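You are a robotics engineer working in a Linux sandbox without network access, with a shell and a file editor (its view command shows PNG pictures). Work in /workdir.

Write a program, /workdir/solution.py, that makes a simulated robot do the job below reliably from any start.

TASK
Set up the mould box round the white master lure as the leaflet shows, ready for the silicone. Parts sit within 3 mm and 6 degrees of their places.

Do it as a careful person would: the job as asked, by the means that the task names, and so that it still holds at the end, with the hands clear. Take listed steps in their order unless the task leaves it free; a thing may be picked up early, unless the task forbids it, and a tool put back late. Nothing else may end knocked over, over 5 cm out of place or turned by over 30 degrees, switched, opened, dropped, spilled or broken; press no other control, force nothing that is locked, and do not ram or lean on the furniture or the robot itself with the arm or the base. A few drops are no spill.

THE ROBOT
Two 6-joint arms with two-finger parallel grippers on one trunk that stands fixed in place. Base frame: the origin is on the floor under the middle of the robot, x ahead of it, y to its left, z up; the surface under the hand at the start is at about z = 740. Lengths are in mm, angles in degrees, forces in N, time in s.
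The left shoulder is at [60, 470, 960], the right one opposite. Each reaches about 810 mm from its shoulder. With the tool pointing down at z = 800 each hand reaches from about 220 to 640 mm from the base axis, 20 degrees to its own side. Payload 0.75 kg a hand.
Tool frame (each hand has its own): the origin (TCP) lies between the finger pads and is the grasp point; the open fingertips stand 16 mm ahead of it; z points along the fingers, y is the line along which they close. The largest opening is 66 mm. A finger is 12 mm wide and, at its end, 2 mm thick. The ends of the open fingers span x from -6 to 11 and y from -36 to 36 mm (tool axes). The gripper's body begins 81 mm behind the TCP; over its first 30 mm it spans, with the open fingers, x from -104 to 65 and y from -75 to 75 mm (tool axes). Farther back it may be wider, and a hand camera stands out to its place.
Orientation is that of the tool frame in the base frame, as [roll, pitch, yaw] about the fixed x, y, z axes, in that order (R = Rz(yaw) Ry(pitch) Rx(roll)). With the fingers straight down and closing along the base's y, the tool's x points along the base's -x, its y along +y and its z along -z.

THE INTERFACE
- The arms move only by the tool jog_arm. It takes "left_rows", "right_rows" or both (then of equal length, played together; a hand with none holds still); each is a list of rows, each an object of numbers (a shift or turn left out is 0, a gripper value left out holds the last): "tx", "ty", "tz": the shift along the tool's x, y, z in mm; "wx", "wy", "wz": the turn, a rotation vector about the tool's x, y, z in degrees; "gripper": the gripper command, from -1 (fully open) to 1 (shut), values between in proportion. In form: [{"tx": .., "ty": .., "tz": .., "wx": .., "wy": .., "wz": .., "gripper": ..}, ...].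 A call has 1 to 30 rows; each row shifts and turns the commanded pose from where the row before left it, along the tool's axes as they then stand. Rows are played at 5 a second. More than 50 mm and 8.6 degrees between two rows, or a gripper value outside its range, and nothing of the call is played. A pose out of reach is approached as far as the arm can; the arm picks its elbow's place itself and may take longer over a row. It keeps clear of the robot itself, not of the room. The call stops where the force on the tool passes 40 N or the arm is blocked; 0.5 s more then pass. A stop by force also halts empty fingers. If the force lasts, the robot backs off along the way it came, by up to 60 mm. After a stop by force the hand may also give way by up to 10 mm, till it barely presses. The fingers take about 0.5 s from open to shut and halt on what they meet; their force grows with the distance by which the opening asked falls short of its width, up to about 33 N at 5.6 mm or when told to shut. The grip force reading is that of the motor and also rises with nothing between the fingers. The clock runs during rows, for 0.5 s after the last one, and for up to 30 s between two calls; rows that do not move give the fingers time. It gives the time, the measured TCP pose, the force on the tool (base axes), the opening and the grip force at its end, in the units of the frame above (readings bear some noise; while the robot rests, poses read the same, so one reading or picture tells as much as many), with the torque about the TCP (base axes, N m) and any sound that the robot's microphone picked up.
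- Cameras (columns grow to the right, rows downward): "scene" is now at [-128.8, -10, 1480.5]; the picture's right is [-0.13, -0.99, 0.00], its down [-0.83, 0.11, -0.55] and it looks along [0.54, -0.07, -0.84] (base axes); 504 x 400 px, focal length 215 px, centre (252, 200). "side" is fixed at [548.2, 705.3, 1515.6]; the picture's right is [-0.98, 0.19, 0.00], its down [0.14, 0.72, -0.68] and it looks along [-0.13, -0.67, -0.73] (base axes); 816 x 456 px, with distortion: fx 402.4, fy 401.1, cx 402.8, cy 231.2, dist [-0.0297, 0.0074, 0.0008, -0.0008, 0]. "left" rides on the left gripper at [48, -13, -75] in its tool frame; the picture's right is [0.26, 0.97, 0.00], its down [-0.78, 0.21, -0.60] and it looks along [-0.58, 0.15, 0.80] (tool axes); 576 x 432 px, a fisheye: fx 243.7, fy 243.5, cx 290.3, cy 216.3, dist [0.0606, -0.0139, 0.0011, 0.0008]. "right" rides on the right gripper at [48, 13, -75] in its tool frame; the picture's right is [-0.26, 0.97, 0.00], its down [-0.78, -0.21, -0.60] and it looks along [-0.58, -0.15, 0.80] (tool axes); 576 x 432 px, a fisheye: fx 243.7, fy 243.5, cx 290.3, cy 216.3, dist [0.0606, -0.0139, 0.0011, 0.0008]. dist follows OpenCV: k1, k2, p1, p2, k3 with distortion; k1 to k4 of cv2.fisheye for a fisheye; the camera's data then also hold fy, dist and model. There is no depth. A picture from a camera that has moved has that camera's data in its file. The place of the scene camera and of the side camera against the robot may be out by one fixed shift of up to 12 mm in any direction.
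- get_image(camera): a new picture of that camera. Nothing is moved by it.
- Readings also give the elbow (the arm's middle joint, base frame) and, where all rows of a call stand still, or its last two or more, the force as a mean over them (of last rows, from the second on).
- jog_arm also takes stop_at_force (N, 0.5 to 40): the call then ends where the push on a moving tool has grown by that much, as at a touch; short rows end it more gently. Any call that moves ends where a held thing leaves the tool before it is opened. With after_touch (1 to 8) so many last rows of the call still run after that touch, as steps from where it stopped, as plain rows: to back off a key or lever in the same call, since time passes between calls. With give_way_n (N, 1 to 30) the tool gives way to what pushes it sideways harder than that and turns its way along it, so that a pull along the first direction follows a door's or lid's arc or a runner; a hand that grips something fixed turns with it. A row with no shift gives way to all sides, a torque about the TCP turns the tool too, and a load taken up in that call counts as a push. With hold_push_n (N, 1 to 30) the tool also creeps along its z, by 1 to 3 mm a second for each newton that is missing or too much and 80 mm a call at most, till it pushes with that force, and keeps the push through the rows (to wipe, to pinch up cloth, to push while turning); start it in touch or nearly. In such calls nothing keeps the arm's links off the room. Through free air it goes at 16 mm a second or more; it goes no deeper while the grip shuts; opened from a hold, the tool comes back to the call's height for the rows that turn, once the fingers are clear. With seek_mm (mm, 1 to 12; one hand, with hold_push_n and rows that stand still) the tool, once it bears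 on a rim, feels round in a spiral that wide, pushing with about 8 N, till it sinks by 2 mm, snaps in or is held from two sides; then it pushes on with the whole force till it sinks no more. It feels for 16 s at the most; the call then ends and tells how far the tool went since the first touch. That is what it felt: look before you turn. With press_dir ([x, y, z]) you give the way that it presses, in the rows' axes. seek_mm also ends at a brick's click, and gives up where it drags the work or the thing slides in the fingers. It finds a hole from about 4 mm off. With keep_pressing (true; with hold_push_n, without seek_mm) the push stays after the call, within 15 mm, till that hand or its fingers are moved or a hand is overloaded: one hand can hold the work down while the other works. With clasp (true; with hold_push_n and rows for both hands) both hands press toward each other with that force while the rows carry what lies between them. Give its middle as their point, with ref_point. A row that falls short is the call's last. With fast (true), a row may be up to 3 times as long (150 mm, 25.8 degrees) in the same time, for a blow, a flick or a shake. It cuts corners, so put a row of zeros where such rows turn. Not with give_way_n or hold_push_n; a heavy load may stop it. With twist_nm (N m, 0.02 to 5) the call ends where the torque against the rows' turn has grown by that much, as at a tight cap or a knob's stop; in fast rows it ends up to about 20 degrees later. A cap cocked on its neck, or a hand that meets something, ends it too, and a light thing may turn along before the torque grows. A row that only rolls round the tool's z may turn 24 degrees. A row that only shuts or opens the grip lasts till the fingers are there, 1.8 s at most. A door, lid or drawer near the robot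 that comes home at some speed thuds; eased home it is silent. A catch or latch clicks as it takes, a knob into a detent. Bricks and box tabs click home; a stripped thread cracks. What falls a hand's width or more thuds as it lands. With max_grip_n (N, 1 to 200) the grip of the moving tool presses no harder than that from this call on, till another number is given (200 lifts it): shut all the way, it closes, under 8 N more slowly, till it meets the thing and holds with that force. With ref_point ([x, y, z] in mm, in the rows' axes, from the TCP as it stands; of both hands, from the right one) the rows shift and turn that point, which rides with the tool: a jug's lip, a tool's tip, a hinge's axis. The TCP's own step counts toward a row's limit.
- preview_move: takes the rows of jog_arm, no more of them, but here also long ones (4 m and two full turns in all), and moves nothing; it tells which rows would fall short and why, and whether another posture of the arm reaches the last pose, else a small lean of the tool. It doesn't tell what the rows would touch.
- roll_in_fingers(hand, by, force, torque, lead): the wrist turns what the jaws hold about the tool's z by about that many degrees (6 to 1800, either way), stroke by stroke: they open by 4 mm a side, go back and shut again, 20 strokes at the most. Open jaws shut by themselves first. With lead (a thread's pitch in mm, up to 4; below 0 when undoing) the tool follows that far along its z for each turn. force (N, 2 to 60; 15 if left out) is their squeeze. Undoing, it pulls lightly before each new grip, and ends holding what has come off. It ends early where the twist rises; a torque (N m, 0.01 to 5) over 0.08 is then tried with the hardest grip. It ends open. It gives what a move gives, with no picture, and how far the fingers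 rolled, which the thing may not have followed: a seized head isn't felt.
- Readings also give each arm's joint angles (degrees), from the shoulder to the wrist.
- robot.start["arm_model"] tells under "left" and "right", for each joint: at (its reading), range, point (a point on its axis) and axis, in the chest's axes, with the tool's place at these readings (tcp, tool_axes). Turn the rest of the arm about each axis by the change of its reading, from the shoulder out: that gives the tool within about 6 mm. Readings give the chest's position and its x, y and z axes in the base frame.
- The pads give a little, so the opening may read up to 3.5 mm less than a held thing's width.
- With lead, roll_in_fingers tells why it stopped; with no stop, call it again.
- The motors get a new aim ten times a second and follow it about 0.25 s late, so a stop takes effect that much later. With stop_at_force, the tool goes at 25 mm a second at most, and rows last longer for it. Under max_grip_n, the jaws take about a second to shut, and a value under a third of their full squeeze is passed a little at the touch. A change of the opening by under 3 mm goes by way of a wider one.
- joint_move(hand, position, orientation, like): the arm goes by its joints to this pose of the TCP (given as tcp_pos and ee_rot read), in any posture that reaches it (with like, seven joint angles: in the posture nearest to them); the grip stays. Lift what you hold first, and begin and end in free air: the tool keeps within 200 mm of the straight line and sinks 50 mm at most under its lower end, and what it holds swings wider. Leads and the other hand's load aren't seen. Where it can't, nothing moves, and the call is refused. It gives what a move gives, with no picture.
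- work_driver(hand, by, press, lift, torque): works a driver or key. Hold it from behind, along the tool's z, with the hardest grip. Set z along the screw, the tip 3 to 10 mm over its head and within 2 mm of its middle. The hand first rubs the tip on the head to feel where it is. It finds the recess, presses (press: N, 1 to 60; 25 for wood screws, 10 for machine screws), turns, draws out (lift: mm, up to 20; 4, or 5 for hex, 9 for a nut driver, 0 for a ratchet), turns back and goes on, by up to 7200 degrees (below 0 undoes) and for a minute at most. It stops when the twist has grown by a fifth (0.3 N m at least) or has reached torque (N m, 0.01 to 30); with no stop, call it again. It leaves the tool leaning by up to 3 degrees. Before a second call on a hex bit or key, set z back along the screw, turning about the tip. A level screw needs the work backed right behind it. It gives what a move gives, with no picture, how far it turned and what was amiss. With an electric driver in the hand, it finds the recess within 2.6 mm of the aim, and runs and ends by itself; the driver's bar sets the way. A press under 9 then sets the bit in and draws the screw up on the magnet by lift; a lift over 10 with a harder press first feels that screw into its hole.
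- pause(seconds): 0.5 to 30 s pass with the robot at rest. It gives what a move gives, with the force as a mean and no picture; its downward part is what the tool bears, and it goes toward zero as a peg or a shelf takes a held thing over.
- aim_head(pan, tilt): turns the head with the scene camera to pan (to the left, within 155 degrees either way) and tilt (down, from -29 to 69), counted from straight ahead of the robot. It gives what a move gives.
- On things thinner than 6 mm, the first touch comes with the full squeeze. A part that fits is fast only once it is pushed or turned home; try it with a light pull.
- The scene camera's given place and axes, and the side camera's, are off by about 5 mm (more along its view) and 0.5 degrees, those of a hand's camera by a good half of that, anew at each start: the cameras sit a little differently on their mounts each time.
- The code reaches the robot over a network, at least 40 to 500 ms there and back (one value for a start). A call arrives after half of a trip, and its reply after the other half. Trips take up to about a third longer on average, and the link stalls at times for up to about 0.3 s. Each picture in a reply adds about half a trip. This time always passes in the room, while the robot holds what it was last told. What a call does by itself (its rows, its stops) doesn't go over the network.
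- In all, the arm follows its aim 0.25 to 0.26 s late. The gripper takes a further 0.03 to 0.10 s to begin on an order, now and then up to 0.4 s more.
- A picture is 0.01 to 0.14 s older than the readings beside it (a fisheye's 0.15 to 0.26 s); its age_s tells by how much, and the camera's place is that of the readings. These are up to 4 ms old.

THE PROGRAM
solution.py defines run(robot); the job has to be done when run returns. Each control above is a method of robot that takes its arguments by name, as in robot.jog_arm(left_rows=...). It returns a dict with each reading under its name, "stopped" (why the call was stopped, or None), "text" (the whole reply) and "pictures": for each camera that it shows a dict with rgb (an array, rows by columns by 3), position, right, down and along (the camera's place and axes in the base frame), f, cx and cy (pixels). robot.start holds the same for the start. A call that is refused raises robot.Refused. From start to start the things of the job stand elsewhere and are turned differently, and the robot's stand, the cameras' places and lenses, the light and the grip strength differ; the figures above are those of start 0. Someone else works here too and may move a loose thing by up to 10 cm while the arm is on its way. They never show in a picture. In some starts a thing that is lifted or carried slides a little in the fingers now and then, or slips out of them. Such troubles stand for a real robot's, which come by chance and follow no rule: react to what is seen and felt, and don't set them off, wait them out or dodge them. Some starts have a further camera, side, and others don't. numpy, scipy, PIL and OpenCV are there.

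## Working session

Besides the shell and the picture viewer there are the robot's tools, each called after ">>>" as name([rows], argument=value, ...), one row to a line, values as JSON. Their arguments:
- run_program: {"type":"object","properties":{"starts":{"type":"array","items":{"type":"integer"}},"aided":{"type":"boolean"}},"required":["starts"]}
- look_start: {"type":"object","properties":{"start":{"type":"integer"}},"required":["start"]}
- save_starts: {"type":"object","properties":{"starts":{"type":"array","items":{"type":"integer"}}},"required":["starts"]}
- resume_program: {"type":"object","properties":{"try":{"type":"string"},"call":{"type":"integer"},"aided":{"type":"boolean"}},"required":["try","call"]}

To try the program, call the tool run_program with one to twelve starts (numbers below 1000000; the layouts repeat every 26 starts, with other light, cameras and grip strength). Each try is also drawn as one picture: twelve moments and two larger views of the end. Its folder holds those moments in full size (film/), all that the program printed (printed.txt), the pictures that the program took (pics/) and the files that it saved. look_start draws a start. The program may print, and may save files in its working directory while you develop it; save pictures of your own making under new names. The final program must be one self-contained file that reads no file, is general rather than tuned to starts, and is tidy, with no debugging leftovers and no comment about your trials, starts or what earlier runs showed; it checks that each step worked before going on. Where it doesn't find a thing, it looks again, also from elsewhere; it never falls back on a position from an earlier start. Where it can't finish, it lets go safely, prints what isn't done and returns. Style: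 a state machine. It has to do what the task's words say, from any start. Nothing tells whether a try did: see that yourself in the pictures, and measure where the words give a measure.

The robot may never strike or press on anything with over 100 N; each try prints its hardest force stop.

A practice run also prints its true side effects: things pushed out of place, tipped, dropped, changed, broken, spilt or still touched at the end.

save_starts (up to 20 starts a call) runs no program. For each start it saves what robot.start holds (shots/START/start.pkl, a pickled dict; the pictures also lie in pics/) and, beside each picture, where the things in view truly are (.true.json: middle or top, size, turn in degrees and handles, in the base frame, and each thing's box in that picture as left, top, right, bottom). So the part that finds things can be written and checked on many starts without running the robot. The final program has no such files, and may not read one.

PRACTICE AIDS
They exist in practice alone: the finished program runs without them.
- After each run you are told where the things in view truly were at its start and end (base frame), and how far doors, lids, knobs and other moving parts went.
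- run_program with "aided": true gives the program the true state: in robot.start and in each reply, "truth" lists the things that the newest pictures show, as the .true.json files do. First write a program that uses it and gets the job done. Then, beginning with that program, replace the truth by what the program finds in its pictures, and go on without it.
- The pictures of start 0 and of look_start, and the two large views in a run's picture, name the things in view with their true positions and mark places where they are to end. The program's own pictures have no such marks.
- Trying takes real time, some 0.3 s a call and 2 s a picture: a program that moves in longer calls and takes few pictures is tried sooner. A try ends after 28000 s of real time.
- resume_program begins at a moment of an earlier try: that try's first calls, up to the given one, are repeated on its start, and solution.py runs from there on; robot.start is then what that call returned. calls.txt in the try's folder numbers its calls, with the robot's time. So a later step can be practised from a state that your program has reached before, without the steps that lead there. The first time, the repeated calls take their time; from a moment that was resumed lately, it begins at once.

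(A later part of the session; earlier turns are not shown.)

```bash
cd /workdir && awk '/CHOOSE wedge/{c++} c>=1' runs/022_start38/log.txt | grep -v "hover\|feed" | cut -c1-200 | head -48; grep -n -i "wedge" parts/25_parts.py; python3 tmp/ev.py 022_start43 38 39 40 41 42 43 r=70 size=500 cols=3
```

```text
 238.3 c94 CHOOSE wedge [370.1 156.2 758.4] -> [83.9  0.0] l tilt-35 o33[2 0 0]   cpu 65
 250.2 c98 APPROACH GRASP p32 0.60/68 [369.2 156.7 758.6] [374.0, 158.0, 759.0]
 265.9 c107 GRASP p34 hold [ 0.9  0.4  0.1  0.4 -0.1 -0.3] 0.71/105 0.71,0.72, o14.8 F 31.8
 273.6 c109   obs p35 [ 1.5 -0.7 42.9  0.1  0.7 -0.4] 0.88/262 hold [ 3.0  0.3  0.7 -0.0 -0.5 -0.1] 0.71/116 0.77,0.78, o14.0 TRUE [ 1.4 -0.2 43.5] t2
 276.2 c111   obs p36 [-1.6  1.0 20.3 -0.1 -0.7  0.2] 0.88/211 hold [ 4.3  0.2 -3.7  0.2 -0.1 -0.1] 0.60/116 0.78,0.79, SLID o14.0 TRUE [-0.6  0.8 16.5] t2
 284.1 c115     sink  [-0.3 -0.1  5.6 -0.0 -0.2  0.2] F [-12.2, 13.5, 7.3]
 284.1 c116   obs p37 [-0.7 -0.0  5.6 -0.0 -0.2  0.2] 0.93/188 hold [ 4.2  0.2 -3.9  0.2 -0.1 -0.1] 0.72/95 0.76,0.78, o14.0 TRUE [ 0.4 -1.2  1.5] t2
 292.3 c120     sink  [ 3.4 -1.2 12.1 -0.5 -0.6  0.1] F [-12.7, 14.9, 10.1]
 292.3 c121   obs p38 [ 4.0 -2.0 11.5  0.5 -0.4  0.7] 0.90/194 hold [ 4.9  0.4 -3.0  0.7 -0.8 -0.3] 0.59/118 0.69,0.82, o13.7 TRUE [ 4.4 -1.2  9.5] t17
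 300.8 c125     sink  [ 1.1 -1.3  5.9 -0.3 -0.3 -0.1] F [2.4, -3.6, 6.5]
 300.8 c126   obs p39 [ 1.3 -1.2  5.5 -0.5 -0.1 -0.5] 0.92/194 hold [ 4.9  0.4 -2.7  0.4 -0.7 -0.1] 0.62/100 0.68,0.86, o13.7 TRUE [ 1.4 -1.2  3.5] t16
 305.3 c128     sink  [ 1.2 -0.6  5.9 -0.2 -0.4  0.0] F [3.1, -5.0, 4.8]
 305.3 c129   obs p40 [ 1.3 -0.9  5.3  0.0 -0.6  0.2] 0.93/193 hold [ 4.8  0.4 -2.5  0.5 -0.8 -0.2] 0.63/99 0.74,0.84, o13.7 TRUE [ 1.4 -0.2  3.5] t16
 313.7 c133     sink  [ 0.1 -0.7  5.5 -0.3 -0.3 -0.1] F [2.4, -3.6, 5.3]
 313.7 c134   obs p41 [-0.2 -0.5  5.7 -0.3 -0.1  0.3] 0.91/190 hold [ 5.0  0.4 -3.0  0.6 -0.9 -0.6] 0.74/99 0.70,0.83, o13.7 TRUE [ 0.4 -0.2  2.5] t14
 318.0 c136     sink  [ 0.6 -1.0  5.7 -0.2 -0.3 -0.1] F [2.0, -4.3, 8.9]
 318.0 c137   obs p42 [ 0.3 -0.5  6.0 -0.5 -0.4 -0.1] 0.95/191 hold [ 5.1  0.3 -3.5  0.4 -0.7 -0.7] 0.75/100 0.76,0.76, o13.7 TRUE [ 1.4 -0.2  2.5] t9
 326.6 c141     sink  [ 1.2 -2.6 10.2 -0.6 -0.4 -0.2] F [-2.3, 0.9, 7.7]
 326.6 c142   obs p43 [ 1.1 -2.4  9.9 -0.2 -0.8 -0.4] 0.94/193 hold [ 4.7  0.3 -3.6  0.5 -0.6 -0.4] 0.68/118 0.69,0.71, o13.7 TRUE [ 2.4 -2.2  6.5] t0
 335.3 c146     sink  [ 1.7 -2.1  9.8 -0.6 -0.8  0.1] F [2.4, -2.8, 7.9]
 335.3 c147   obs p44 [ 1.9 -2.2 10.1 -0.6 -0.8 -0.1] 0.95/190 hold [ 5.3  0.2 -3.9  0.4 -0.6 -0.3] 0.74/118 0.72,0.80, o13.7 TRUE [ 3.4 -2.2  5.5] t3
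 343.7 c151     sink  [ 1.8 -1.8 10.2 -0.4 -0.5 -0.2] F [-6.9, 7.7, 9.3]
 343.7 c152   obs p45 [ 1.8 -1.7  9.8 -0.8 -0.5 -0.1] 0.93/194 hold [ 5.4  0.2 -3.9  0.1 -0.4 -0.6] 0.73/119 0.73,0.81, o13.7 TRUE [ 3.4 -2.2  5.5] t5
 348.0 c154     sink  [ 0.0 -1.5  9.1 -0.1 -0.5  0.0] F [-8.4, 5.3, 16.5]
 348.0 c155   obs p46 [-0.1 -0.6  9.1 -0.6  0.1 -0.4] 0.74/191 hold [ 5.3  0.2 -4.0  0.1 -0.7 -0.4] 0.74/119 0.84,0.83, o13.7 TRUE [ 1.4 -1.2  4.5] t4
 356.6 c159     sink  [-0.4 -0.3  6.4  0.1 -0.0  0.0] F [-11.7, 12.9, 10.3]
 356.6 c160   obs p47 [-0.4 -1.0  5.7  0.8 -0.7  0.7] 0.94/174 hold [ 5.2  0.3 -3.2  0.6 -0.3 -0.5] 0.73/100 0.73,0.77, o13.7 TRUE [ 0.4 -1.2  2.5] t5
 365.1 c164     sink  [ 2.5 -1.0  9.9 -0.4 -0.9 -0.2] F [-4.2, 5.5, 8.7]
 365.1 c165   obs p48 [ 2.7 -0.7 10.1 -0.5 -0.4 -0.5] 0.95/192 hold [ 5.6  0.2 -4.0  0.2 -0.7 -0.4] 0.73/120 0.73,0.72, o13.7 TRUE [ 4.4 -1.2  5.5] t4
 365.1 c165 SEAT SETBACK the wedge would not go into its place p48
 371.1 c168 RECOVER CARRY p48
 381.8 c170 CARRY SET_DOWN l tilt-36 o27[ 0  0 -7] [435.8 290.2 758.5] 
 381.8 c171     look p49 hold [ 5.0  0.2 -3.2 -0.2 -0.2 -0.3] 0.71/119 0.82,0.79, o13.7
 390.8 c176 SET_DOWN CHECK p49
 390.8 c177 CHECK wedge CHOOSE p50 0.74/121 TRUE [ 1.1 -1.6  0.8] t0
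 406.3 c182 INSPECT CHOOSE p52
 406.3 c182 CHOOSE wedge [433.7 291.2 758.5] -> [83.9  0.0] l tilt-35 o33[2 0 0]   cpu 79
 416.9 c186 APPROACH GRASP p53 0.76/112 [433.9 290.7 758.6] [439.0, 292.0, 759.0]
 429.4 c195 GRASP p55 hold [ 0.8  0.2 -1.0 -0.2 -0.8  0.5] 0.73/104 0.72,0.72, o15.2 F 32.5
 434.3 c196 CARRY SET_DOWN l tilt-36 o27[ 2  0 -1] [383.9 242.5 758.5] 
 434.3 c197     look p56 hold [ 2.9  0.4  0.4  0.5 -0.4 -0.4] 0.83/116 0.80,0.77, o14.0
 443.4 c202 SET_DOWN CHECK p56
 443.4 c203 CHECK wedge CHOOSE p57 0.76/118 TRUE [ 0.4 -2.0  0.7] t0
 443.4 c203 CHOOSE wedge [383.4 242.6 758.5] -> [83.9  0.0] l tilt-35 o33[2 0 0]   cpu 82
 448.1 c206 APPROACH GRASP p58 0.73/119 [383.6 242.4 758.5] [388.0, 243.0, 759.0]
 460.8 c215 GRASP p60 hold [ 0.4  0.3 -2.0 -0.2 -0.3  0.3] 0.77/110 0.74,0.78, o15.2 F 31.6
 465.6 c216 CARRY SET_DOWN l tilt-35 o27[ 3  0 -2] [376.0 198.1 758.5] 
 465.6 c217     look p61 hold [ 0.4  0.3 -1.9 -0.3 -0.1  0.2] 0.75/110 0.76,0.75, o15.2
58:def wedge_shape():
95:LURE, WEDGE, PEG, POST = lure_shape(), wedge_shape(), peg_shape(), post_shape()
```

View /workdir/tmp/a.png

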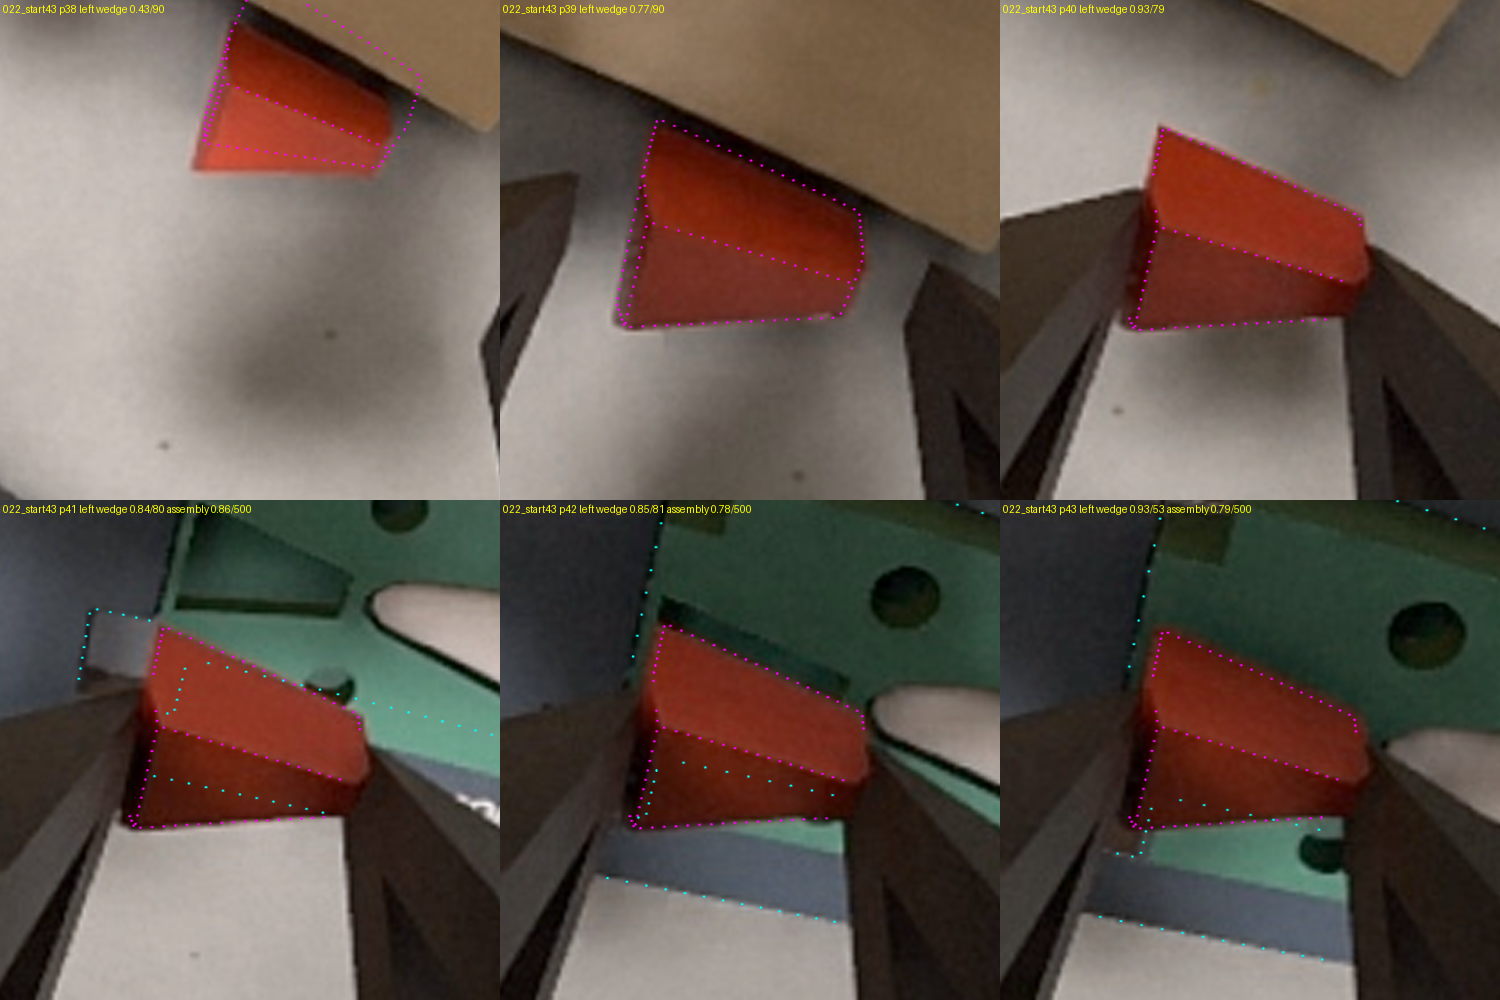

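```bash
cd /workdir; wc -l parts/*; cat parts/70_job.py
```

```text
   169 parts/10_math.py
   156 parts/20_shapes.py
   104 parts/25_parts.py
   173 parts/30_vision.py
   231 parts/40_scene.py
   180 parts/50_arm.py
    93 parts/55_calibration.py
   283 parts/57_finder.py
   339 parts/60_planner.py
   606 parts/70_job.py
   118 parts/90_dev.py
  2452 total
# ---------------------------------------------------------------- the job

State = enum.Enum('State', 'SURVEY CHOOSE SEARCH APPROACH GRASP CARRY HAND_OVER SEAT SET_DOWN CHECK ALIGN EXAMINE INSPECT RECOVER FINISH DONE')
FIRST_LOOKS = ((300, 470, 960, 0, -5), (500, 460, 940, 0, 5), (540, 300, 950, 0, 15), (470, 150, 940, 10, 10),
               (330, 170, 950, 10, -5), (390, 320, 940, 0, -5))
COUNTS = collections.Counter(place.kind for places in places_in_order() for place in places)
MOST_CHOICES, MOST_SETBACKS, MOST_CARRIES, MOST_ALIGNINGS, MOST_TURNINGS = 120, 24, 4, 5, 4
# One picture tells a held part's distance worst, so the taps at a seat also try it nearer and farther.
TAP_DEPTHS = (0, 0, 0, 2, -2, 0, 4, -4, 0, 6, -6, 0)
LOOSE_GRIP, LIGHT_GRIP = 2, 8
SLIDING, PIVOTING = (4, .5, 5, 1, 1.5, 1), (4, .5, 5, 1, 10, 1)
# The bed's way into its recess: x, y and z of its leading corner from the seat, then its roll and pitch.
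TUCK = ((-3.5, -3.5, 5, 4, 2), (-3.5, -3.5, -3, 4, 2), (3.5, -3.5, -5, 4, 1), (3.5, 3, -5, 3, 0), (3, 3, -5, 0, 0))
# A wall's way into its grooves: x of its leading corner from the seat, z from the post's top, the share of its pitch,
# and the end that has to be in line with its groove before going on.
FEED = ((4.5, 4, 1, 0), (4.5, -7, 1, -1), (-4, -8, 1, 0), (-4, -7, 0, 1), (0, -9, 0, 0))


def misfit(kind, T, seat):
    """The shift, and the turn about its middle, that bring a part to the nearest form of its seat."""
    if kind.name == 'peg':
        return np.r_[seat[:3, 3] - T[:3, 3], rotvec(turn_onto(T[:3, 2], seat[:3, 2]))]
    turn = min((rotvec((seat @ S)[:3, :3] @ T[:3, :3].T) for S in kind.symmetries), key=norm)
    return np.r_[seat[:3, 3] - T[:3, 3], turn]


def foot_moves(kind, T, off):
    """How far a step moves the underside of a part sideways, and how far down, at the most."""
    foot = kind.cloud @ T[:3, :3].T
    moves = off[:3] + np.cross(np.radians(off[3:]), foot[foot[:, 2] < foot[:, 2].min() + 5])
    return norm(moves[:, :2], axis=1).max(), -moves[:, 2].min()


def coverage(scene, views, points, but=()):
    """How well each point has been seen: 1 for each clear view from near by."""
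    things = scene.things(but)
    return sum((view.sees(points, things) * np.minimum(300 / norm(points - view.eye, axis=1), 1) ** 4 for view in views), np.zeros(len(points)))


class Job:
    def __init__(self, robot):
        self.robot, self.scene = robot, Scene()
        self.arms = [Arm(robot, hand) for hand in HANDS]
        self.arm, self.calibration, self.drift = self.arms[0], None, np.eye(4)
        self.part, self.place, self.take, self.spot, self.passed = None, None, None, None, False
        self.leave, self.seat_pose, self.astray = None, None, 0.
        self.choices, self.setbacks, self.carries, self.alignings, self.turnings = 0, 0, 0, 0, 0
        self.unsure, self.doubted, self.wanted, self.sought, self.lost = False, [], None, set(), {}

    def run(self):
        state = State.SURVEY
        while state is not State.DONE:
            try:
                state = getattr(self, state.name.lower())()
            except (Setback, self.robot.Refused) as trouble:
                print(f'{state.name}: {trouble}')
                self.setbacks, self.unsure = self.setbacks + 1, True
                state = State.DONE if state is State.FINISH else State.RECOVER if self.setbacks < MOST_SETBACKS + 4 else State.FINISH
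        for place in self.scene.places:
            if not place.part:
                print(f'Not done: a {place.kind.name} is not in its place.')

    # ---- moving and looking

    def other(self, arm):
        return self.arms[arm is self.arms[0]]

    def in_way(self, arm):
        """Everything that the arm could run into."""
        other = self.other(arm)
        return self.scene.things([arm.part, other.part]) + other.things()

    def go(self, arm, goal, **options):
        self.arm = arm
        if not arm.follow(route(self.in_way(arm), arm, goal), **options):
            raise Setback('the arm was stopped on its way')

    def travel(self, arm, tool):
        other = self.other(arm)
        if not other.part and np.abs(other.joints - other.home).max() > 5:
            self.go(other, other.home, rest=0)
        self.go(arm, arm.joints_for(tool))

    def slide(self, tool, **options):
        if not self.arm.slide(tool, **options):
            raise Setback('the hand was stopped')

    def look_at(self, points, distances, arms=None, but=(), eye=None):
        found = viewpoint(self.scene, arms or self.arms, points, distances, but, eye)
        if not found:
            raise Setback('there is no place to look from')
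        self.travel(*found)
        self.arm.grip(FULLY_OPEN)
        return self.arm.look()

    def look_over(self, points, views, count, distances=(200, 280), but=()):
        """Adds views of those points that have been seen least."""
        for _ in range(count):
            seen = coverage(self.scene, views, points, but)
            views.append(self.look_at(points[seen <= max(.5, np.percentile(seen, 25))], distances, but=but))

    def table_points(self):
        """Points a little above whatever is on the table."""
        points = apply(self.scene.pose_of('room'), list(itertools.product(range(15, 500, 35), range(80, 1170, 35), [22])))
        points[:, 2] += (Obstacles([self.scene.fixtures['plate']]).floor(points) > 0) * 32
        return points[Obstacles(self.scene.things()).distance(points) > 8]

    def calibrate(self, views, tries=0):
        """Takes the views into the calibration, or into the best borne out of so many fresh ones."""
        landmarks = self.calibration.landmarks
        fresh = [Calibration(self.arms, landmarks).take_in(views) for _ in range(tries)]
        self.calibration = max(fresh, key=lambda calibration: calibration.support) if fresh else self.calibration.take_in(views)
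        self.calibration.adopt()
        self.scene.fixtures.update({name: (shape, self.calibration.pose_of(name)) for name, shape in LANDMARKS.items()})
        self.scene.parts = [Part(kind, self.scene.pose_of('walls board') @ T, 'walls board') for kind, T in RACK]

    def around(self, but):
        """The things near the plate, where the working arm sees them."""
        return [(shape, self.drift @ T) for shape, T in self.scene.things(['room', 'robot', *but])]

    def anchor(self, view):
        """Finds the plate in a view; the drift then leads from the scene to where this arm sees it."""
        plate, arm, (shape, seated) = self.scene.pose_of('plate'), view.arm, self.scene.assembly()
        blockers = self.around(['plate', arm.part, *seated]) + ([(arm.part.kind.shape, view.tool @ arm.hold)] if arm.part else [])
        T, match = self.drift @ plate, Match(plate)
        for scale, tries in ((1, 1), (1, 2), (3, 3)):
            if match.score < .8:
                spread = upright_spread(T, scale * np.array([2.5, 2.5, 1.5, .5, .5, .7]))
                match = max(match, locate(shape, T, [view], spread, blockers, tries), key=merit)
        if match.score < .55 or match.count < 50:
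            return False
        moved = gap(plate, match.pose) * FLAT
        if norm(moved * (1, 1, 0, 0, 0, 2)) > (6 if arm.part else 2.5):
            self.scene.move('plate', plate @ step(moved))
        self.drift = match.pose @ inv(self.scene.pose_of('plate'))
        return True

    def on_plate(self, view):
        """The view, placed by where it shows the plate."""
        self.anchor(view)
        view = copy.copy(view)
        view.pose = inv(self.drift) @ view.pose
        return view

    def forget(self, part):
        self.lost[part.kind] = part.pose[:3, 3]
        self.sought.discard(part.kind)
        self.scene.parts.remove(part)

    def judge(self, part, views):
        """The match for a part that should be in its place, and whether it is there."""
        sigmas = (3, 1, .5, 3, 1, 1) if part.kind.name == 'lure' else (1.5, 1.5, 1, 1.5, 1.5, 1.5)
        blockers = self.scene.things([part])
        match = locate(part.kind.shape, part.pose, views, spread_about(part.pose, part.pose, sigmas), blockers, tries=3)
        if part.kind.name == 'peg':
            match.score *= all(brass_agrees(match.pose, view, self.scene.parts_of(KINDS['bed'])[0].pose, blockers) for view in views)
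        off = misfit(part.kind, match.pose, part.pose)
        aside, raised_by = foot_moves(part.kind, part.pose, off)
        sunk = part.kind.name != 'bed' or bool(part.place) or (aside < 2 and raised_by < 1.4)
        hidden = bool(part.place) and match.count < 12
        return match, hidden or match.score > .35 and norm(off[:3]) < 3 and norm(off[3:]) < 6 and sunk

    def take_back(self, part, match):
        """Counts a part as loose again."""
        if part.place:
            part.place.part, part.place = None, None
        part.on = None
        if match.score > .5:
            part.pose = match.pose
        else:
            self.forget(part)

    # ---- gripping

    def come_up(self, stop, way):
        """Brings the open hand in front of its grip, back along the given way, and takes a view."""
        arm, hover = stop.arm, shift(way * RISE) @ stop.tool
        roomy = Obstacles(self.in_way(arm)).from_fingers([hover], FULLY_OPEN) > 10
        if not roomy:
            arm.grip(stop.opening)
        self.travel(arm, hover)
        arm.grip(FULLY_OPEN if roomy else stop.opening)
        return arm.look()

    def close_on(self, stop, way):
        """Goes the rest of the way and grips; returns how the part may now lie in the fingers, or nothing if they missed it."""
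        arm, part = stop.arm, self.part
        arm.grip(stop.opening)
        for distance in (30, 16, 5, 0):
            self.slide(shift(way * distance) @ stop.tool, free=distance > 5)
        blockers = self.scene.things([part]) + self.other(arm).things()[:3]
        match = locate(part.kind.shape, stop.pose, [arm.look()], upright_spread(stop.pose, (1.5, 1.5, .5, .5, .5, 1)), blockers)
        seen = (match.pose if match.score > .4 else stop.pose) @ inv(stop.pose) @ stop.tool
        for opening in (0, min(FULLY_OPEN, stop.width + 10), 0) if stop.askew.any() else (0,):
            arm.grip(opening)
        if not max(stop.width - 6, 1.5) < arm.opening < min(stop.width + 5 + norm(stop.askew) / 2, FULLY_OPEN - 1):
            return []
        off = at_tip(gap(arm.tool @ shift(TIP), seen @ shift(TIP)) * (1, 0, 1, 0, 1, 0))
        holds = [off @ at_tip(-stop.askew * share) @ inv(stop.grip) for share in np.linspace(0, 1, 1 + int(norm(stop.askew) / 4))]
        arm.part, arm.width, arm.hold, arm.gripped, part.on = part, stop.width, holds[0], holds[0], None
        return holds

    def fit_hold(self, view, hold, sigmas, tries=2):
        T, part = view.tool @ hold, self.arm.part
        return locate(part.kind.shape, T, [view], spread_about(T, view.tool @ shift(TIP), sigmas), self.around([part]), tries)

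    def check_hold(self, view):
        """Measures how the part lies in the fingers; it counts as having slid only where the picture plainly says so."""
        arm = self.arm
        if not arm.holding:
            raise Setback('the part is no longer in the fingers')
        best = firm = self.fit_hold(view, arm.gripped, (1, .5, 1, 1, arm.part.kind.swing, 1))
        for sigmas, pivots, margin in ((SLIDING, [0], .13), (PIVOTING, [0] + [20, -20, 45, -45] * int(firm.score < .55), .2)):
            moved = max((self.fit_hold(view, at_tip(np.r_[0, 0, 0, 0, pivot, 0]) @ arm.gripped, sigmas, 4) for pivot in pivots), key=merit)
            if moved.score > best.score + margin + 5 / (firm.count + 1) and moved.count > firm.count / 2:
                best = moved
        if best is not firm:
            arm.hold = arm.gripped = inv(view.tool) @ best.pose
        elif firm.score > .3:
            arm.hold = inv(view.tool) @ firm.pose

    def let_go(self):
        arm = self.arm
        arm.grip(self.leave.opening)
        arm.part = None
        self.slide(shift(0, 0, RISE) @ arm.tool)

    def withdraw(self, arm):
        """Takes the empty hand away from the other one."""
        for tool in drawn_back(arm, arm.tool):
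            arm.slide(tool)

    # ---- seating

    def observe_seat(self):
        view = self.arm.look()
        self.check_hold(view)
        self.anchor(view)
        return self.drift @ self.scene.base_of(self.place) @ self.seat_pose

    def offset(self, T):
        """The step that would bring the held part to the pose."""
        return misfit(self.part.kind, self.arm.tool @ self.arm.hold, T)

    def tool_for(self, T, height):
        """The tool pose that holds the part so high over the pose."""
        return nudge(self.arm.tool @ self.arm.hold, self.offset(shift(0, 0, height) @ T)) @ inv(self.arm.hold)

    def hover(self, T, height):
        for _ in range(3):
            if not self.arm.poise(self.tool_for(T, height)):
                raise Setback('the hand was stopped')
            off = self.offset(shift(0, 0, height) @ T)
            if foot_moves(self.part.kind, T, off)[0] < .9 and abs(off[2]) < 2:
                break

    def sink(self, T, start):
        """Lowers the part lightly toward the pose, rim by rim, until it is held up."""
        kind = self.part.kind
        levels = sorted([rim - 4 for rim in kind.rims] + [36, 27, 18] * kind.wall + [-2], reverse=True)
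        for level in (level for level in levels if level < start):
            clear = self.place.outward(self.scene.pose_of('plate')) * 1.2 * (kind.wall and 0 < level < 20)
            self.slide(self.tool_for(shift(clear) @ T, level), free=False)
            if kind.wall and level > 0:
                self.check_hold(self.arm.look())
            if -self.offset(T)[2] > level + 2.3 + kind.wall:
                break

    def feed_in(self, seat):
        """Leads a wall's near corner down beside its post and into the groove, then its far corner; tells whether both went in."""
        kind, arm = self.part.kind, self.arm
        half, _, low = np.abs(kind.cloud).max(0)
        corner = shift(-half, 0, 5 - low)
        if -self.offset(seat)[2] < kind.rims[0] + 3:
            self.slide(self.tool_for(seat, kind.rims[0] + 8))
        for x, z, share, end in FEED:
            T = seat @ corner @ pose(ry(-kind.pitch * share), (x, 0, kind.rims[0] + z)) @ inv(corner)
            for _ in range(3):
                self.slide(T @ inv(arm.hold), free=end < 0 or z > 0)
                _, aside, above = apply(inv(T) @ arm.tool @ arm.hold, (end * half, 0, 0))
                if not end or abs(aside) < .9 and above < 2.5:
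                    break
            if end and above > 3.2:
                return False
< truncated lines 298-326 >
...      along, across, _ = -np.sign(apply(inv(seat), shoulder(self.arm.hand)))
        corner = shift(100 * along, 29 * across, -BED_TOP)
        for count, (x, y, z, roll, pitch) in enumerate(TUCK):
            for push in (0, 3, 6, 9):
                T = seat @ corner @ pose(rx(-roll * across) @ ry(pitch * along), (x * along, (y + push) * across, z)) @ inv(corner)
                if z > 0 or within_reach(self.arm.joints_for(T @ inv(self.arm.hold))):
                    self.slide(T @ inv(self.arm.hold), free=z > 0)
                if y < 0 or gap(seat, self.arm.tool @ self.arm.hold)[1] * across > .3:
                    break
            if count == 1:
                self.arm.grip(0, LOOSE_GRIP)

    # ---- the states

    def survey(self):
        views = []
        for arm in self.arms:
            arm.settle(arm.home)
        for arm in self.arms:
            own, side = [], HANDS[arm.hand]
            for x, y, z, yaw, lean in FIRST_LOOKS:
                arm.follow([inverse(arm.hand, pose(rz(side * yaw) @ ry(-lean) @ DOWN, (x, -side * y, z)))])
                own.append(arm.look())
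            arm.follow([arm.home], rest=0)
            calibrate_mount(arm, own)
            arm.tint = table_tint([arm.place_view(view) for view in own])
            views += own
        self.calibration = Calibration(self.arms, rough_landmarks(views))
        self.calibrate(views)
        find_surroundings(self.scene, [view.arm.place_view(view) for view in views])
        plate = apply(self.scene.pose_of('plate'), PLATE.creases[::8, :3])
        views += [self.look_at(plate, (200, 280), [arm], ['plate']) for arm in self.arms for _ in range(2)]
        self.calibrate(views, 3)
        find_surroundings(self.scene, [view.arm.place_view(view) for view in views])
        points = self.table_points()
        for _ in range(6):
            unseen = points[coverage(self.scene, views, points) < .8]
            if len(unseen) < 6:
                break
            views.append(self.look_at(unseen, (220, 280)))
            self.calibrate(views[-1:])
        views = [view.arm.place_view(view) for view in views]
        for kind in COUNTS:
            if not kind.wall:
                self.scene.parts += [Part(kind.name, match.pose) for match in find_parts(self.scene, kind, views, COUNTS[kind])]
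        return State.CHOOSE

    def choose(self):
        self.choices, self.take = self.choices + 1, None
        if self.choices > MOST_CHOICES or self.setbacks > MOST_SETBACKS:
            return State.FINISH
        if self.doubted:
            self.part = self.doubted.pop()
            self.place = self.part.place
            return State.CHECK
        if self.unsure:
            return State.INSPECT
        places = self.scene.next_places()
        if not places:
            return State.FINISH
        for self.wanted in COUNTS:
            if self.wanted not in self.sought and len(self.scene.parts_of(self.wanted)) < COUNTS[self.wanted]:
                return State.SEARCH
        self.wanted = places[0].kind
        parts = [part for part in self.scene.parts_of(self.wanted) if not part.place]
        if not parts:
            return State.SEARCH
        errand = plan(self.scene, self.arms, parts, places) or plan_clearing(self.scene, self.arms, parts[0])
        if not errand:
            self.forget(parts[0])
            raise Setback(f'no way was found to move the {self.wanted.name}')
        self.part, self.place, self.take, self.spot, self.passed = errand
        self.drift, self.carries = np.eye(4), 0
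        return State.APPROACH

    def search(self):
        kind, views, points = self.wanted, [], self.table_points()
        self.sought.add(kind)
        near = norm(points - self.lost.get(kind, np.inf), axis=1) < 140
        for region, looks, least in [(points[near], 3, .55)] * int(near.any()) + [(points, 4, .55), (points, 4, .5), (points, 4, .42)]:
            self.look_over(region, views, looks)
            missing = COUNTS[kind] - len(self.scene.parts_of(kind))
            found = [match for match in find_parts(self.scene, kind, views, missing, (False, True)) if match.score > least]
            self.scene.parts += [Part(kind.name, match.pose, tumbled=True) for match in found]
            if len(found) == missing:
                return State.CHOOSE
        print(f'A {kind.name} was not found.')
        self.setbacks += 5
        return State.CHOOSE

    def approach(self):
        part, planned, view = self.part, self.part.pose, self.come_up(self.take, Z)
        match = relocate(self.scene, part, [view], 1.2 if part.on == 'walls board' and follow_board(self.scene, part.on, view) else 3.5)
        if match.score < (.5 if part.kind.wall else .4):
            self.forget(part)
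            print(f'The {part.kind.name} is not where it was.')
            return State.CHOOSE
        moved = misfit(part.kind, planned, match.pose)
        part.pose = nudge(planned, moved)
        self.take = self.take._replace(pose=part.pose @ inv(planned) @ self.take.pose)
        return State.GRASP if norm(moved[:3]) < 7 and norm(moved[3:]) < 12 else State.CHOOSE

    def grasp(self):
        arm, holds = self.arm, self.close_on(self.take, Z)
        if not holds:
            self.forget(self.part)
            raise Setback(f'the {self.part.kind.name} was not gripped')
        self.slide(shift(0, 0, RISE) @ arm.tool)
        view = arm.look()
        if len(holds) > 1:
            arm.gripped = inv(view.tool) @ max((self.fit_hold(view, hold, (1, 1, 1, 1.5, 1.5, 1.5)) for hold in holds), key=merit).pose
        self.check_hold(view)
        return State.CARRY

    def carry(self):
        """Takes the part to its seat if the hand can; else to the other hand or to a spot on the table."""
        arm, part, kind = self.arm, self.part, self.part.kind
        around, held = Obstacles(self.scene.things([part])), Stop(arm, None, inv(arm.hold), None, arm.width, None)
        self.carries += 1
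        if self.place and self.spot is None and self.carries <= MOST_CARRIES and self.setbacks <= MOST_SETBACKS:
            seats = self.scene.seats(self.place)
            self.leave = not self.passed and Station(kind, seats, [arm], around, LEAVING, held).cheapest()
            if self.leave:
                self.travel(arm, shift(0, 0, kind.rise) @ self.leave.tool)
                return State.SEAT
            if self.passed or kind.wall:
                seat = Station(kind, seats, self.arms, around, LEAVING)
                _, _, self.leave, take = plan_hand_over(self.scene, part, [(0, held)], self.other(arm), seat)
                if take:
                    self.travel(arm, self.leave.tool)
                    self.take = take
                    return State.HAND_OVER
        for drop, planned in itertools.product((0, 4, 8, 14), (True, False)[self.spot is None:]):
            spots = [self.spot] if planned else free_spots(self.scene, part)
            self.leave = Station(kind, spots, [arm], around, LEAVING, held, drop=drop).cheapest()
            if self.leave:
                self.travel(arm, shift(0, 0, RISE) @ self.leave.tool)
                return State.SET_DOWN
        raise Setback(f'there is no spot for the {kind.name}')

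    def hand_over(self):
        giver, kind = self.arm, self.part.kind
        self.check_hold(giver.look())
        take = self.take._replace(pose=giver.tool @ giver.hold @ inv(self.leave.pose) @ self.take.pose)
        way = -take.tool[:3, 2]
        self.travel(take.arm, drawn_back(take.arm, take.tool)[1])
        view = self.come_up(take, way)
        match = locate(kind.shape, take.pose, [view], upright_spread(take.pose, (2.5, 2.5, 2.5, 1, 1, 1)), giver.things()[:3], 4)
        if match.score < .4 or not self.close_on(take._replace(pose=match.pose), way):
            raise Setback(f'the other hand did not get hold of the {kind.name}')
        giver.grip(self.leave.opening)
        giver.part, self.passed = None, False
        self.withdraw(giver)
        self.check_hold(take.arm.look())
        return State.CARRY

    def seat(self):
        part = self.part
        self.seat_pose = inv(self.scene.base_of(self.place)) @ self.leave.pose
        self.slide(self.tool_for(self.observe_seat(), part.kind.rims[0] + 9))
        (self.tuck_in if part.kind.name == 'bed' else self.tap_in)(self.observe_seat())
        part.pose, part.on = self.scene.base_of(self.place) @ self.seat_pose, 'plate'
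        self.let_go()
        return State.CHECK

    def set_down(self):
        arm, spot = self.arm, self.leave.pose
        self.check_hold(arm.look())
        for height in (16, 5, -2):
            self.slide(self.tool_for(spot, height), free=height > 5)
        self.part.pose, self.place = shift(-self.offset(spot)[:2], 0) @ spot, None
        self.let_go()
        return State.CHECK

    def check(self):
        part, place, kind, view = self.part, self.place, self.part.kind, self.arm.look()
        if not place:
            match = relocate(self.scene, part, [view], 3)
            if match.score < (.5 if kind.wall else .4):
                self.forget(part)
                raise Setback(f'the {kind.name} did not stay where it was set down')
            part.pose = match.pose
            return State.CHOOSE
        match, seated = self.judge(part, [self.on_plate(view)])
        if not seated or part.place or kind.name in ('lure', 'peg'):
            view = self.look_at(apply(part.pose, kind.cloud), np.array([120, 160]) + kind.shape.radius / 2, but=[part])
            match, seated = self.judge(part, [self.on_plate(view)])
        self.astray = gap(part.pose, match.pose)[0]
        if kind.name == 'lure' and match.score > .5 and 1.6 < abs(self.astray) < 15 and self.alignings < MOST_ALIGNINGS:
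            return State.ALIGN
        if not seated and part.place and match.score > .5 and not taking_station(self.scene, self.arms, part).cheapest():
            print(f'Not done: the {kind.name} sits badly, where the fingers cannot get at it.')
        elif not seated:
            self.take_back(part, match)
            raise Setback(f'the {kind.name} does not sit in its place')
        if kind.name == 'peg' and part.tumbled and self.turnings < MOST_TURNINGS:
            return State.EXAMINE
        if kind.name == 'bed' and not part.place:
            part.pose = part.pose @ step(gap(part.pose, match.pose) * FLAT / 2)
        newly, part.place, place.part = not part.place, place, part
        if newly and kind.name == 'peg' and all(other.place for other in self.scene.parts_of(kind)):
            self.doubted += [lure for lure in self.scene.parts_of(KINDS['lure']) if lure.place]
            self.unsure = True
        self.unsure = self.unsure or newly and not self.scene.next_places()
        return State.CHOOSE

    def align(self):
        """Slides the lure along its cavity, held lightly with the fingertips on the bed."""
        part, seat = self.part, self.part.pose
        stop = Station(part.kind, [seat], self.arms, Obstacles(self.scene.things([part])), LEAVING).cheapest()
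        self.alignings += 1 if stop else MOST_ALIGNINGS
        if stop:
            self.anchor(self.come_up(stop, Z))
            arm, over = stop.arm, apply(inv(seat) @ stop.tool, FINGER_CLOUD)[:, 2].min() + LURE_RISE
            arm.grip(stop.opening)
            for height in (20, 6, -1):
                self.slide(shift(seat[:3, 0] * self.astray + Z * (height - over)) @ self.drift @ stop.tool, free=height > 5)
            arm.grip(0, LIGHT_GRIP)
            for _ in range(3):
                if abs(self.astray) > .8 and arm.slide(shift(seat[:3, 0] * -self.astray) @ arm.tool, free=False):
                    self.astray = gap(seat, self.judge(part, [self.on_plate(arm.look())])[0].pose)[0]
            self.leave = stop
            self.let_go()
        return State.CHECK

    def examine(self):
        """Looks down on a seated peg that has tumbled before; one that stands on its chamfered end is taken out again."""
        part, evidence = self.part, 0.
        top = apply(part.pose, np.insert(circle(4), 2, 11, 1))
        for x, y in circle(20, count=8):
            view = self.on_plate(self.look_at(top, (110, 110), but=[part], eye=top.mean(0) + (x, y, 108)))
            match, _ = self.judge(part, [view])
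            evidence += chamfer_evidence(match.pose, view)
            if abs(evidence) > .25:
                break
        if evidence > 0:
            part.tumbled = False
            return State.CHECK
        self.turnings += 1
        self.take_back(part, Match(part.pose @ pose(rx(180)), score=1))
        return State.CHOOSE

    def inspect(self):
        placed, views = [part for part in self.scene.parts if part.place], []
        self.look_over(apply(self.scene.pose_of('plate'), PLATE.creases[::8, :3]), views, 2, (190, 250), ['plate', *placed])
        self.drift = np.eye(4)
        if not any(self.anchor(view) for view in views):
            self.look_over(self.table_points(), views, 4)
            find_plate(self.scene, views)
            raise Setback('the plate is not where it was')
        views = [self.on_plate(view) for view in views]
        uncovered = [part for part in placed if part.kind.name != 'bed' or len(placed) == 1]
        self.unsure, self.doubted = False, [part for part in uncovered if not self.judge(part, views)[1]]
        return State.CHOOSE

    def recover(self):
        if 'room' not in self.scene.fixtures:
            return State.SURVEY
        if self.take:
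            self.scene.failed_grips[self.part.kind].append(self.take.grip)
        meeting = norm(self.arms[0].tool[:3, 3] - self.arms[1].tool[:3, 3]) < 200
        for arm in self.arms:
            if arm.part and not arm.holding:
                arm.part.pose = arm.tool @ arm.hold
                self.scene.dropped.add(arm.part.kind)
                self.forget(arm.part)
                arm.part = None
            if arm.part:
                arm.grip(0)
            elif meeting or arm is self.arm:
                arm.grip(min(FULLY_OPEN, arm.opening + 8))
                if meeting:
                    self.withdraw(arm)
        arm = self.arm = next((arm for arm in self.arms if arm.part), self.arm)
        arm.slide(arm.tool_at(raised(arm, arm.joints, CRUISE)))
        arm.settle(arm.joints)
        self.spot = None
        return State.CARRY if arm.part else State.CHOOSE

    def finish(self):
        for arm in self.arms:
            if arm.part:
                points = apply(arm.tool @ arm.hold, arm.part.kind.cloud)
                drop = (points[:, 2] - np.maximum(Obstacles(self.scene.things([arm.part])).floor(points), TABLE)).min()
                arm.slide(shift(0, 0, -drop) @ arm.tool, free=False)
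                arm.grip(min(FULLY_OPEN, arm.opening + 10))
                arm.part = None
            arm.slide(arm.tool_at(raised(arm, arm.joints, CRUISE + 40)))
            arm.follow([arm.home])
        return State.DONE


def run(robot):
    Job(robot).run()
```

```bash
cd /workdir; sed -n 296,328p parts/70_job.py; cat parts/55_calibration.py
```

```text
            if not kind.wall or height < kind.rims[0]:
                self.hover(target, height + 3)
                self.sink(target, height)
            elif self.feed_in(target):
                self.sink(target, height - 10)
            seat = self.observe_seat()
            height = -self.offset(seat)[2]
            stands += [height] * int(height < kind.rims[-1] - 3.2)
            centred = not kind.drop or norm(self.offset(seat)[:2]) < 1.2 + .4 * tap
            if height < kind.rims[-1] / (2 + 2 * kind.wall) + kind.drop and centred or len(stands) > 2 and np.ptp(stands[-3:]) < 1.5:
                return
            height = kind.rims[0] if tap % 4 == 3 else min([rim for rim in kind.rims if rim > height - 3] or kind.rims[:1])
        self.place = None
        raise Setback(f'the {kind.name} would not go into its place')

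    def tuck_in(self, seat):
        """Leads the bed in by its far corner, loosely held: along to the end of the recess, over to its side, and flat."""
        along, across, _ = -np.sign(apply(inv(seat), shoulder(self.arm.hand)))
        corner = shift(100 * along, 29 * across, -BED_TOP)
        for count, (x, y, z, roll, pitch) in enumerate(TUCK):
            for push in (0, 3, 6, 9):
                T = seat @ corner @ pose(rx(-roll * across) @ ry(pitch * along), (x * along, (y + push) * across, z)) @ inv(corner)
                if z > 0 or within_reach(self.arm.joints_for(T @ inv(self.arm.hold))):
                    self.slide(T @ inv(self.arm.hold), free=z > 0)
                if y < 0 or gap(seat, self.arm.tool @ self.arm.hold)[1] * across > .3:
                    break
            if count == 1:
                self.arm.grip(0, LOOSE_GRIP)

    # ---- the states

    def survey(self):
        views = []
# ---------------------------------------------------------------- calibration

def calibrate_mount(arm, views):
    """Finds where the camera sits on the hand from the open fingers, first in a faint blend that keeps only their outer edges."""
    blend, *fixed = [copy.copy(view) for view in views[:1] + views]
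    blend.tone = np.mean([view.tone for view in views], 0) / 4
    for view in (blend, *fixed):
        view.arm, view.pose = None, arm.told_mount
    fingers, spread = finger_outline(blend.opening), spread_about(np.eye(4), arm.told_mount, (2.5, 2.5, 4, .15, .15, .2))
    match = refine(fingers, locate(fingers, np.eye(4), [blend], spread, tries=12).pose, fixed, spread, anchor=np.eye(4))
    if match.score > .6:
        arm.mount = inv(match.pose) @ arm.told_mount


class Calibration:
    """Adjusts the arms' errors and the places of flat landmarks together, to fit all sightings of them."""

    ARM_PRIOR = np.repeat([3, 3, 1.5, .3, .5], 3)
    LANDMARK_PRIOR = np.array([25, 25, 8.])
    NOISE = np.diag([.4, .4, .4, .1, .1, .1]) ** 2

    def __init__(self, arms, landmarks):
        self.arms, self.landmarks, self.sightings = list(arms), dict(landmarks), []
        self.prior = np.r_[np.tile(self.ARM_PRIOR, 2), np.tile(self.LANDMARK_PRIOR, len(landmarks))]
        self.values, self.covariance, self.support = np.zeros(len(self.prior)), np.diag(self.prior ** 2), 0.
        self.adopt()

    def adopt(self):
        for i, arm in enumerate(self.arms):
            arm.errors = self.values[15 * i:15 * i + 15]

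    def columns(self, name):
        first = 30 + 3 * list(self.landmarks).index(name)
        return slice(first, first + 3)

    def pose_of(self, name):
        x, y, yaw = self.values[self.columns(name)]
        return nudge(self.landmarks[name], np.array([x, y, 0, 0, 0, yaw]))

    def slopes(self, arm, joints, name):
        """How the landmark seems to step aside, in its own axes, with each of the unknowns."""
        T, J, first = self.pose_of(name), np.zeros((6, len(self.values))), 15 * self.arms.index(arm)
        J[:, first:first + 6] = tool_jacobian(arm.hand, joints + arm.errors[:6], T[:3, 3])
        J[:, first + 6:first + 12] = np.eye(6)
        J[:3, first + 9:first + 12] = np.radians(np.cross(np.eye(3), T[:3, 3] - shoulder(arm.hand))).T
        J[:3, first + 12:first + 15] = arm.tool_at(joints)[:3, :3]
        J[:, self.columns(name)] = -np.eye(6)[:, [0, 1, 5]]
        return np.kron(np.eye(2), T[:3, :3].T) @ J

    def spread(self, view, name):
        J = self.slopes(view.arm, view.joints, name)
        return np.linalg.cholesky(J @ self.covariance @ J.T + 4 * self.NOISE)

    def add(self, view, name, match):
        doubt = 2 * np.linalg.inv(match.information + 1e-4 * np.eye(6)) + self.NOISE
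        self.sightings.append((view.arm, view.joints, name, inv(view.tool) @ match.pose, np.linalg.inv(doubt)))
        for _ in range(3):
            self.adjust()

    def adjust(self):
        H, slope = np.diag(self.prior ** -2), self.values / self.prior ** 2
        for arm, joints, name, seen, weight in self.sightings:
            miss, J = gap(self.pose_of(name), arm.tool_at(joints) @ seen), self.slopes(arm, joints, name)
            weight = weight / np.sqrt(1 + miss @ weight @ miss / 12)
            H, slope = H + J.T @ weight @ J, slope + J.T @ weight @ miss
        self.covariance = np.linalg.inv(H)
        self.values = self.values - self.covariance @ slope
        self.adopt()

    def sight(self, view, name):
        """Looks for a landmark in a view and learns from it if it is plainly there."""
        walls = [(KINDS[kind].shape, self.pose_of('walls board') @ T) for kind, T in RACK]
        match = locate(LANDMARKS[name], self.pose_of(name), [view.arm.place_view(view)], self.spread(view, name), walls, tries=2)
        plain = match.count > 80 and match.score > .55
        if plain:
            self.add(view, name, match)
            self.support += match.count * (match.score - .5)
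        return plain

    def take_in(self, views):
        """Learns from the views, beginning with those that show the most of a landmark from the nearest."""
        def share(pair):
            view, name = pair
            T = self.pose_of(name)
            seen = Edges(view.arm.place_view(view), LANDMARKS[name], T, most=2000).count / len(LANDMARKS[name].creases)
            return seen / norm(view.eye - T[:3, 3]) * (2 if name == 'plate' else 1) * (seen > .2)

        pairs = sorted(filter(share, itertools.product(views, LANDMARKS)), key=share, reverse=True)
        for _ in range(2):
            pairs = [pair for pair in pairs if not self.sight(*pair)]
        return self
```

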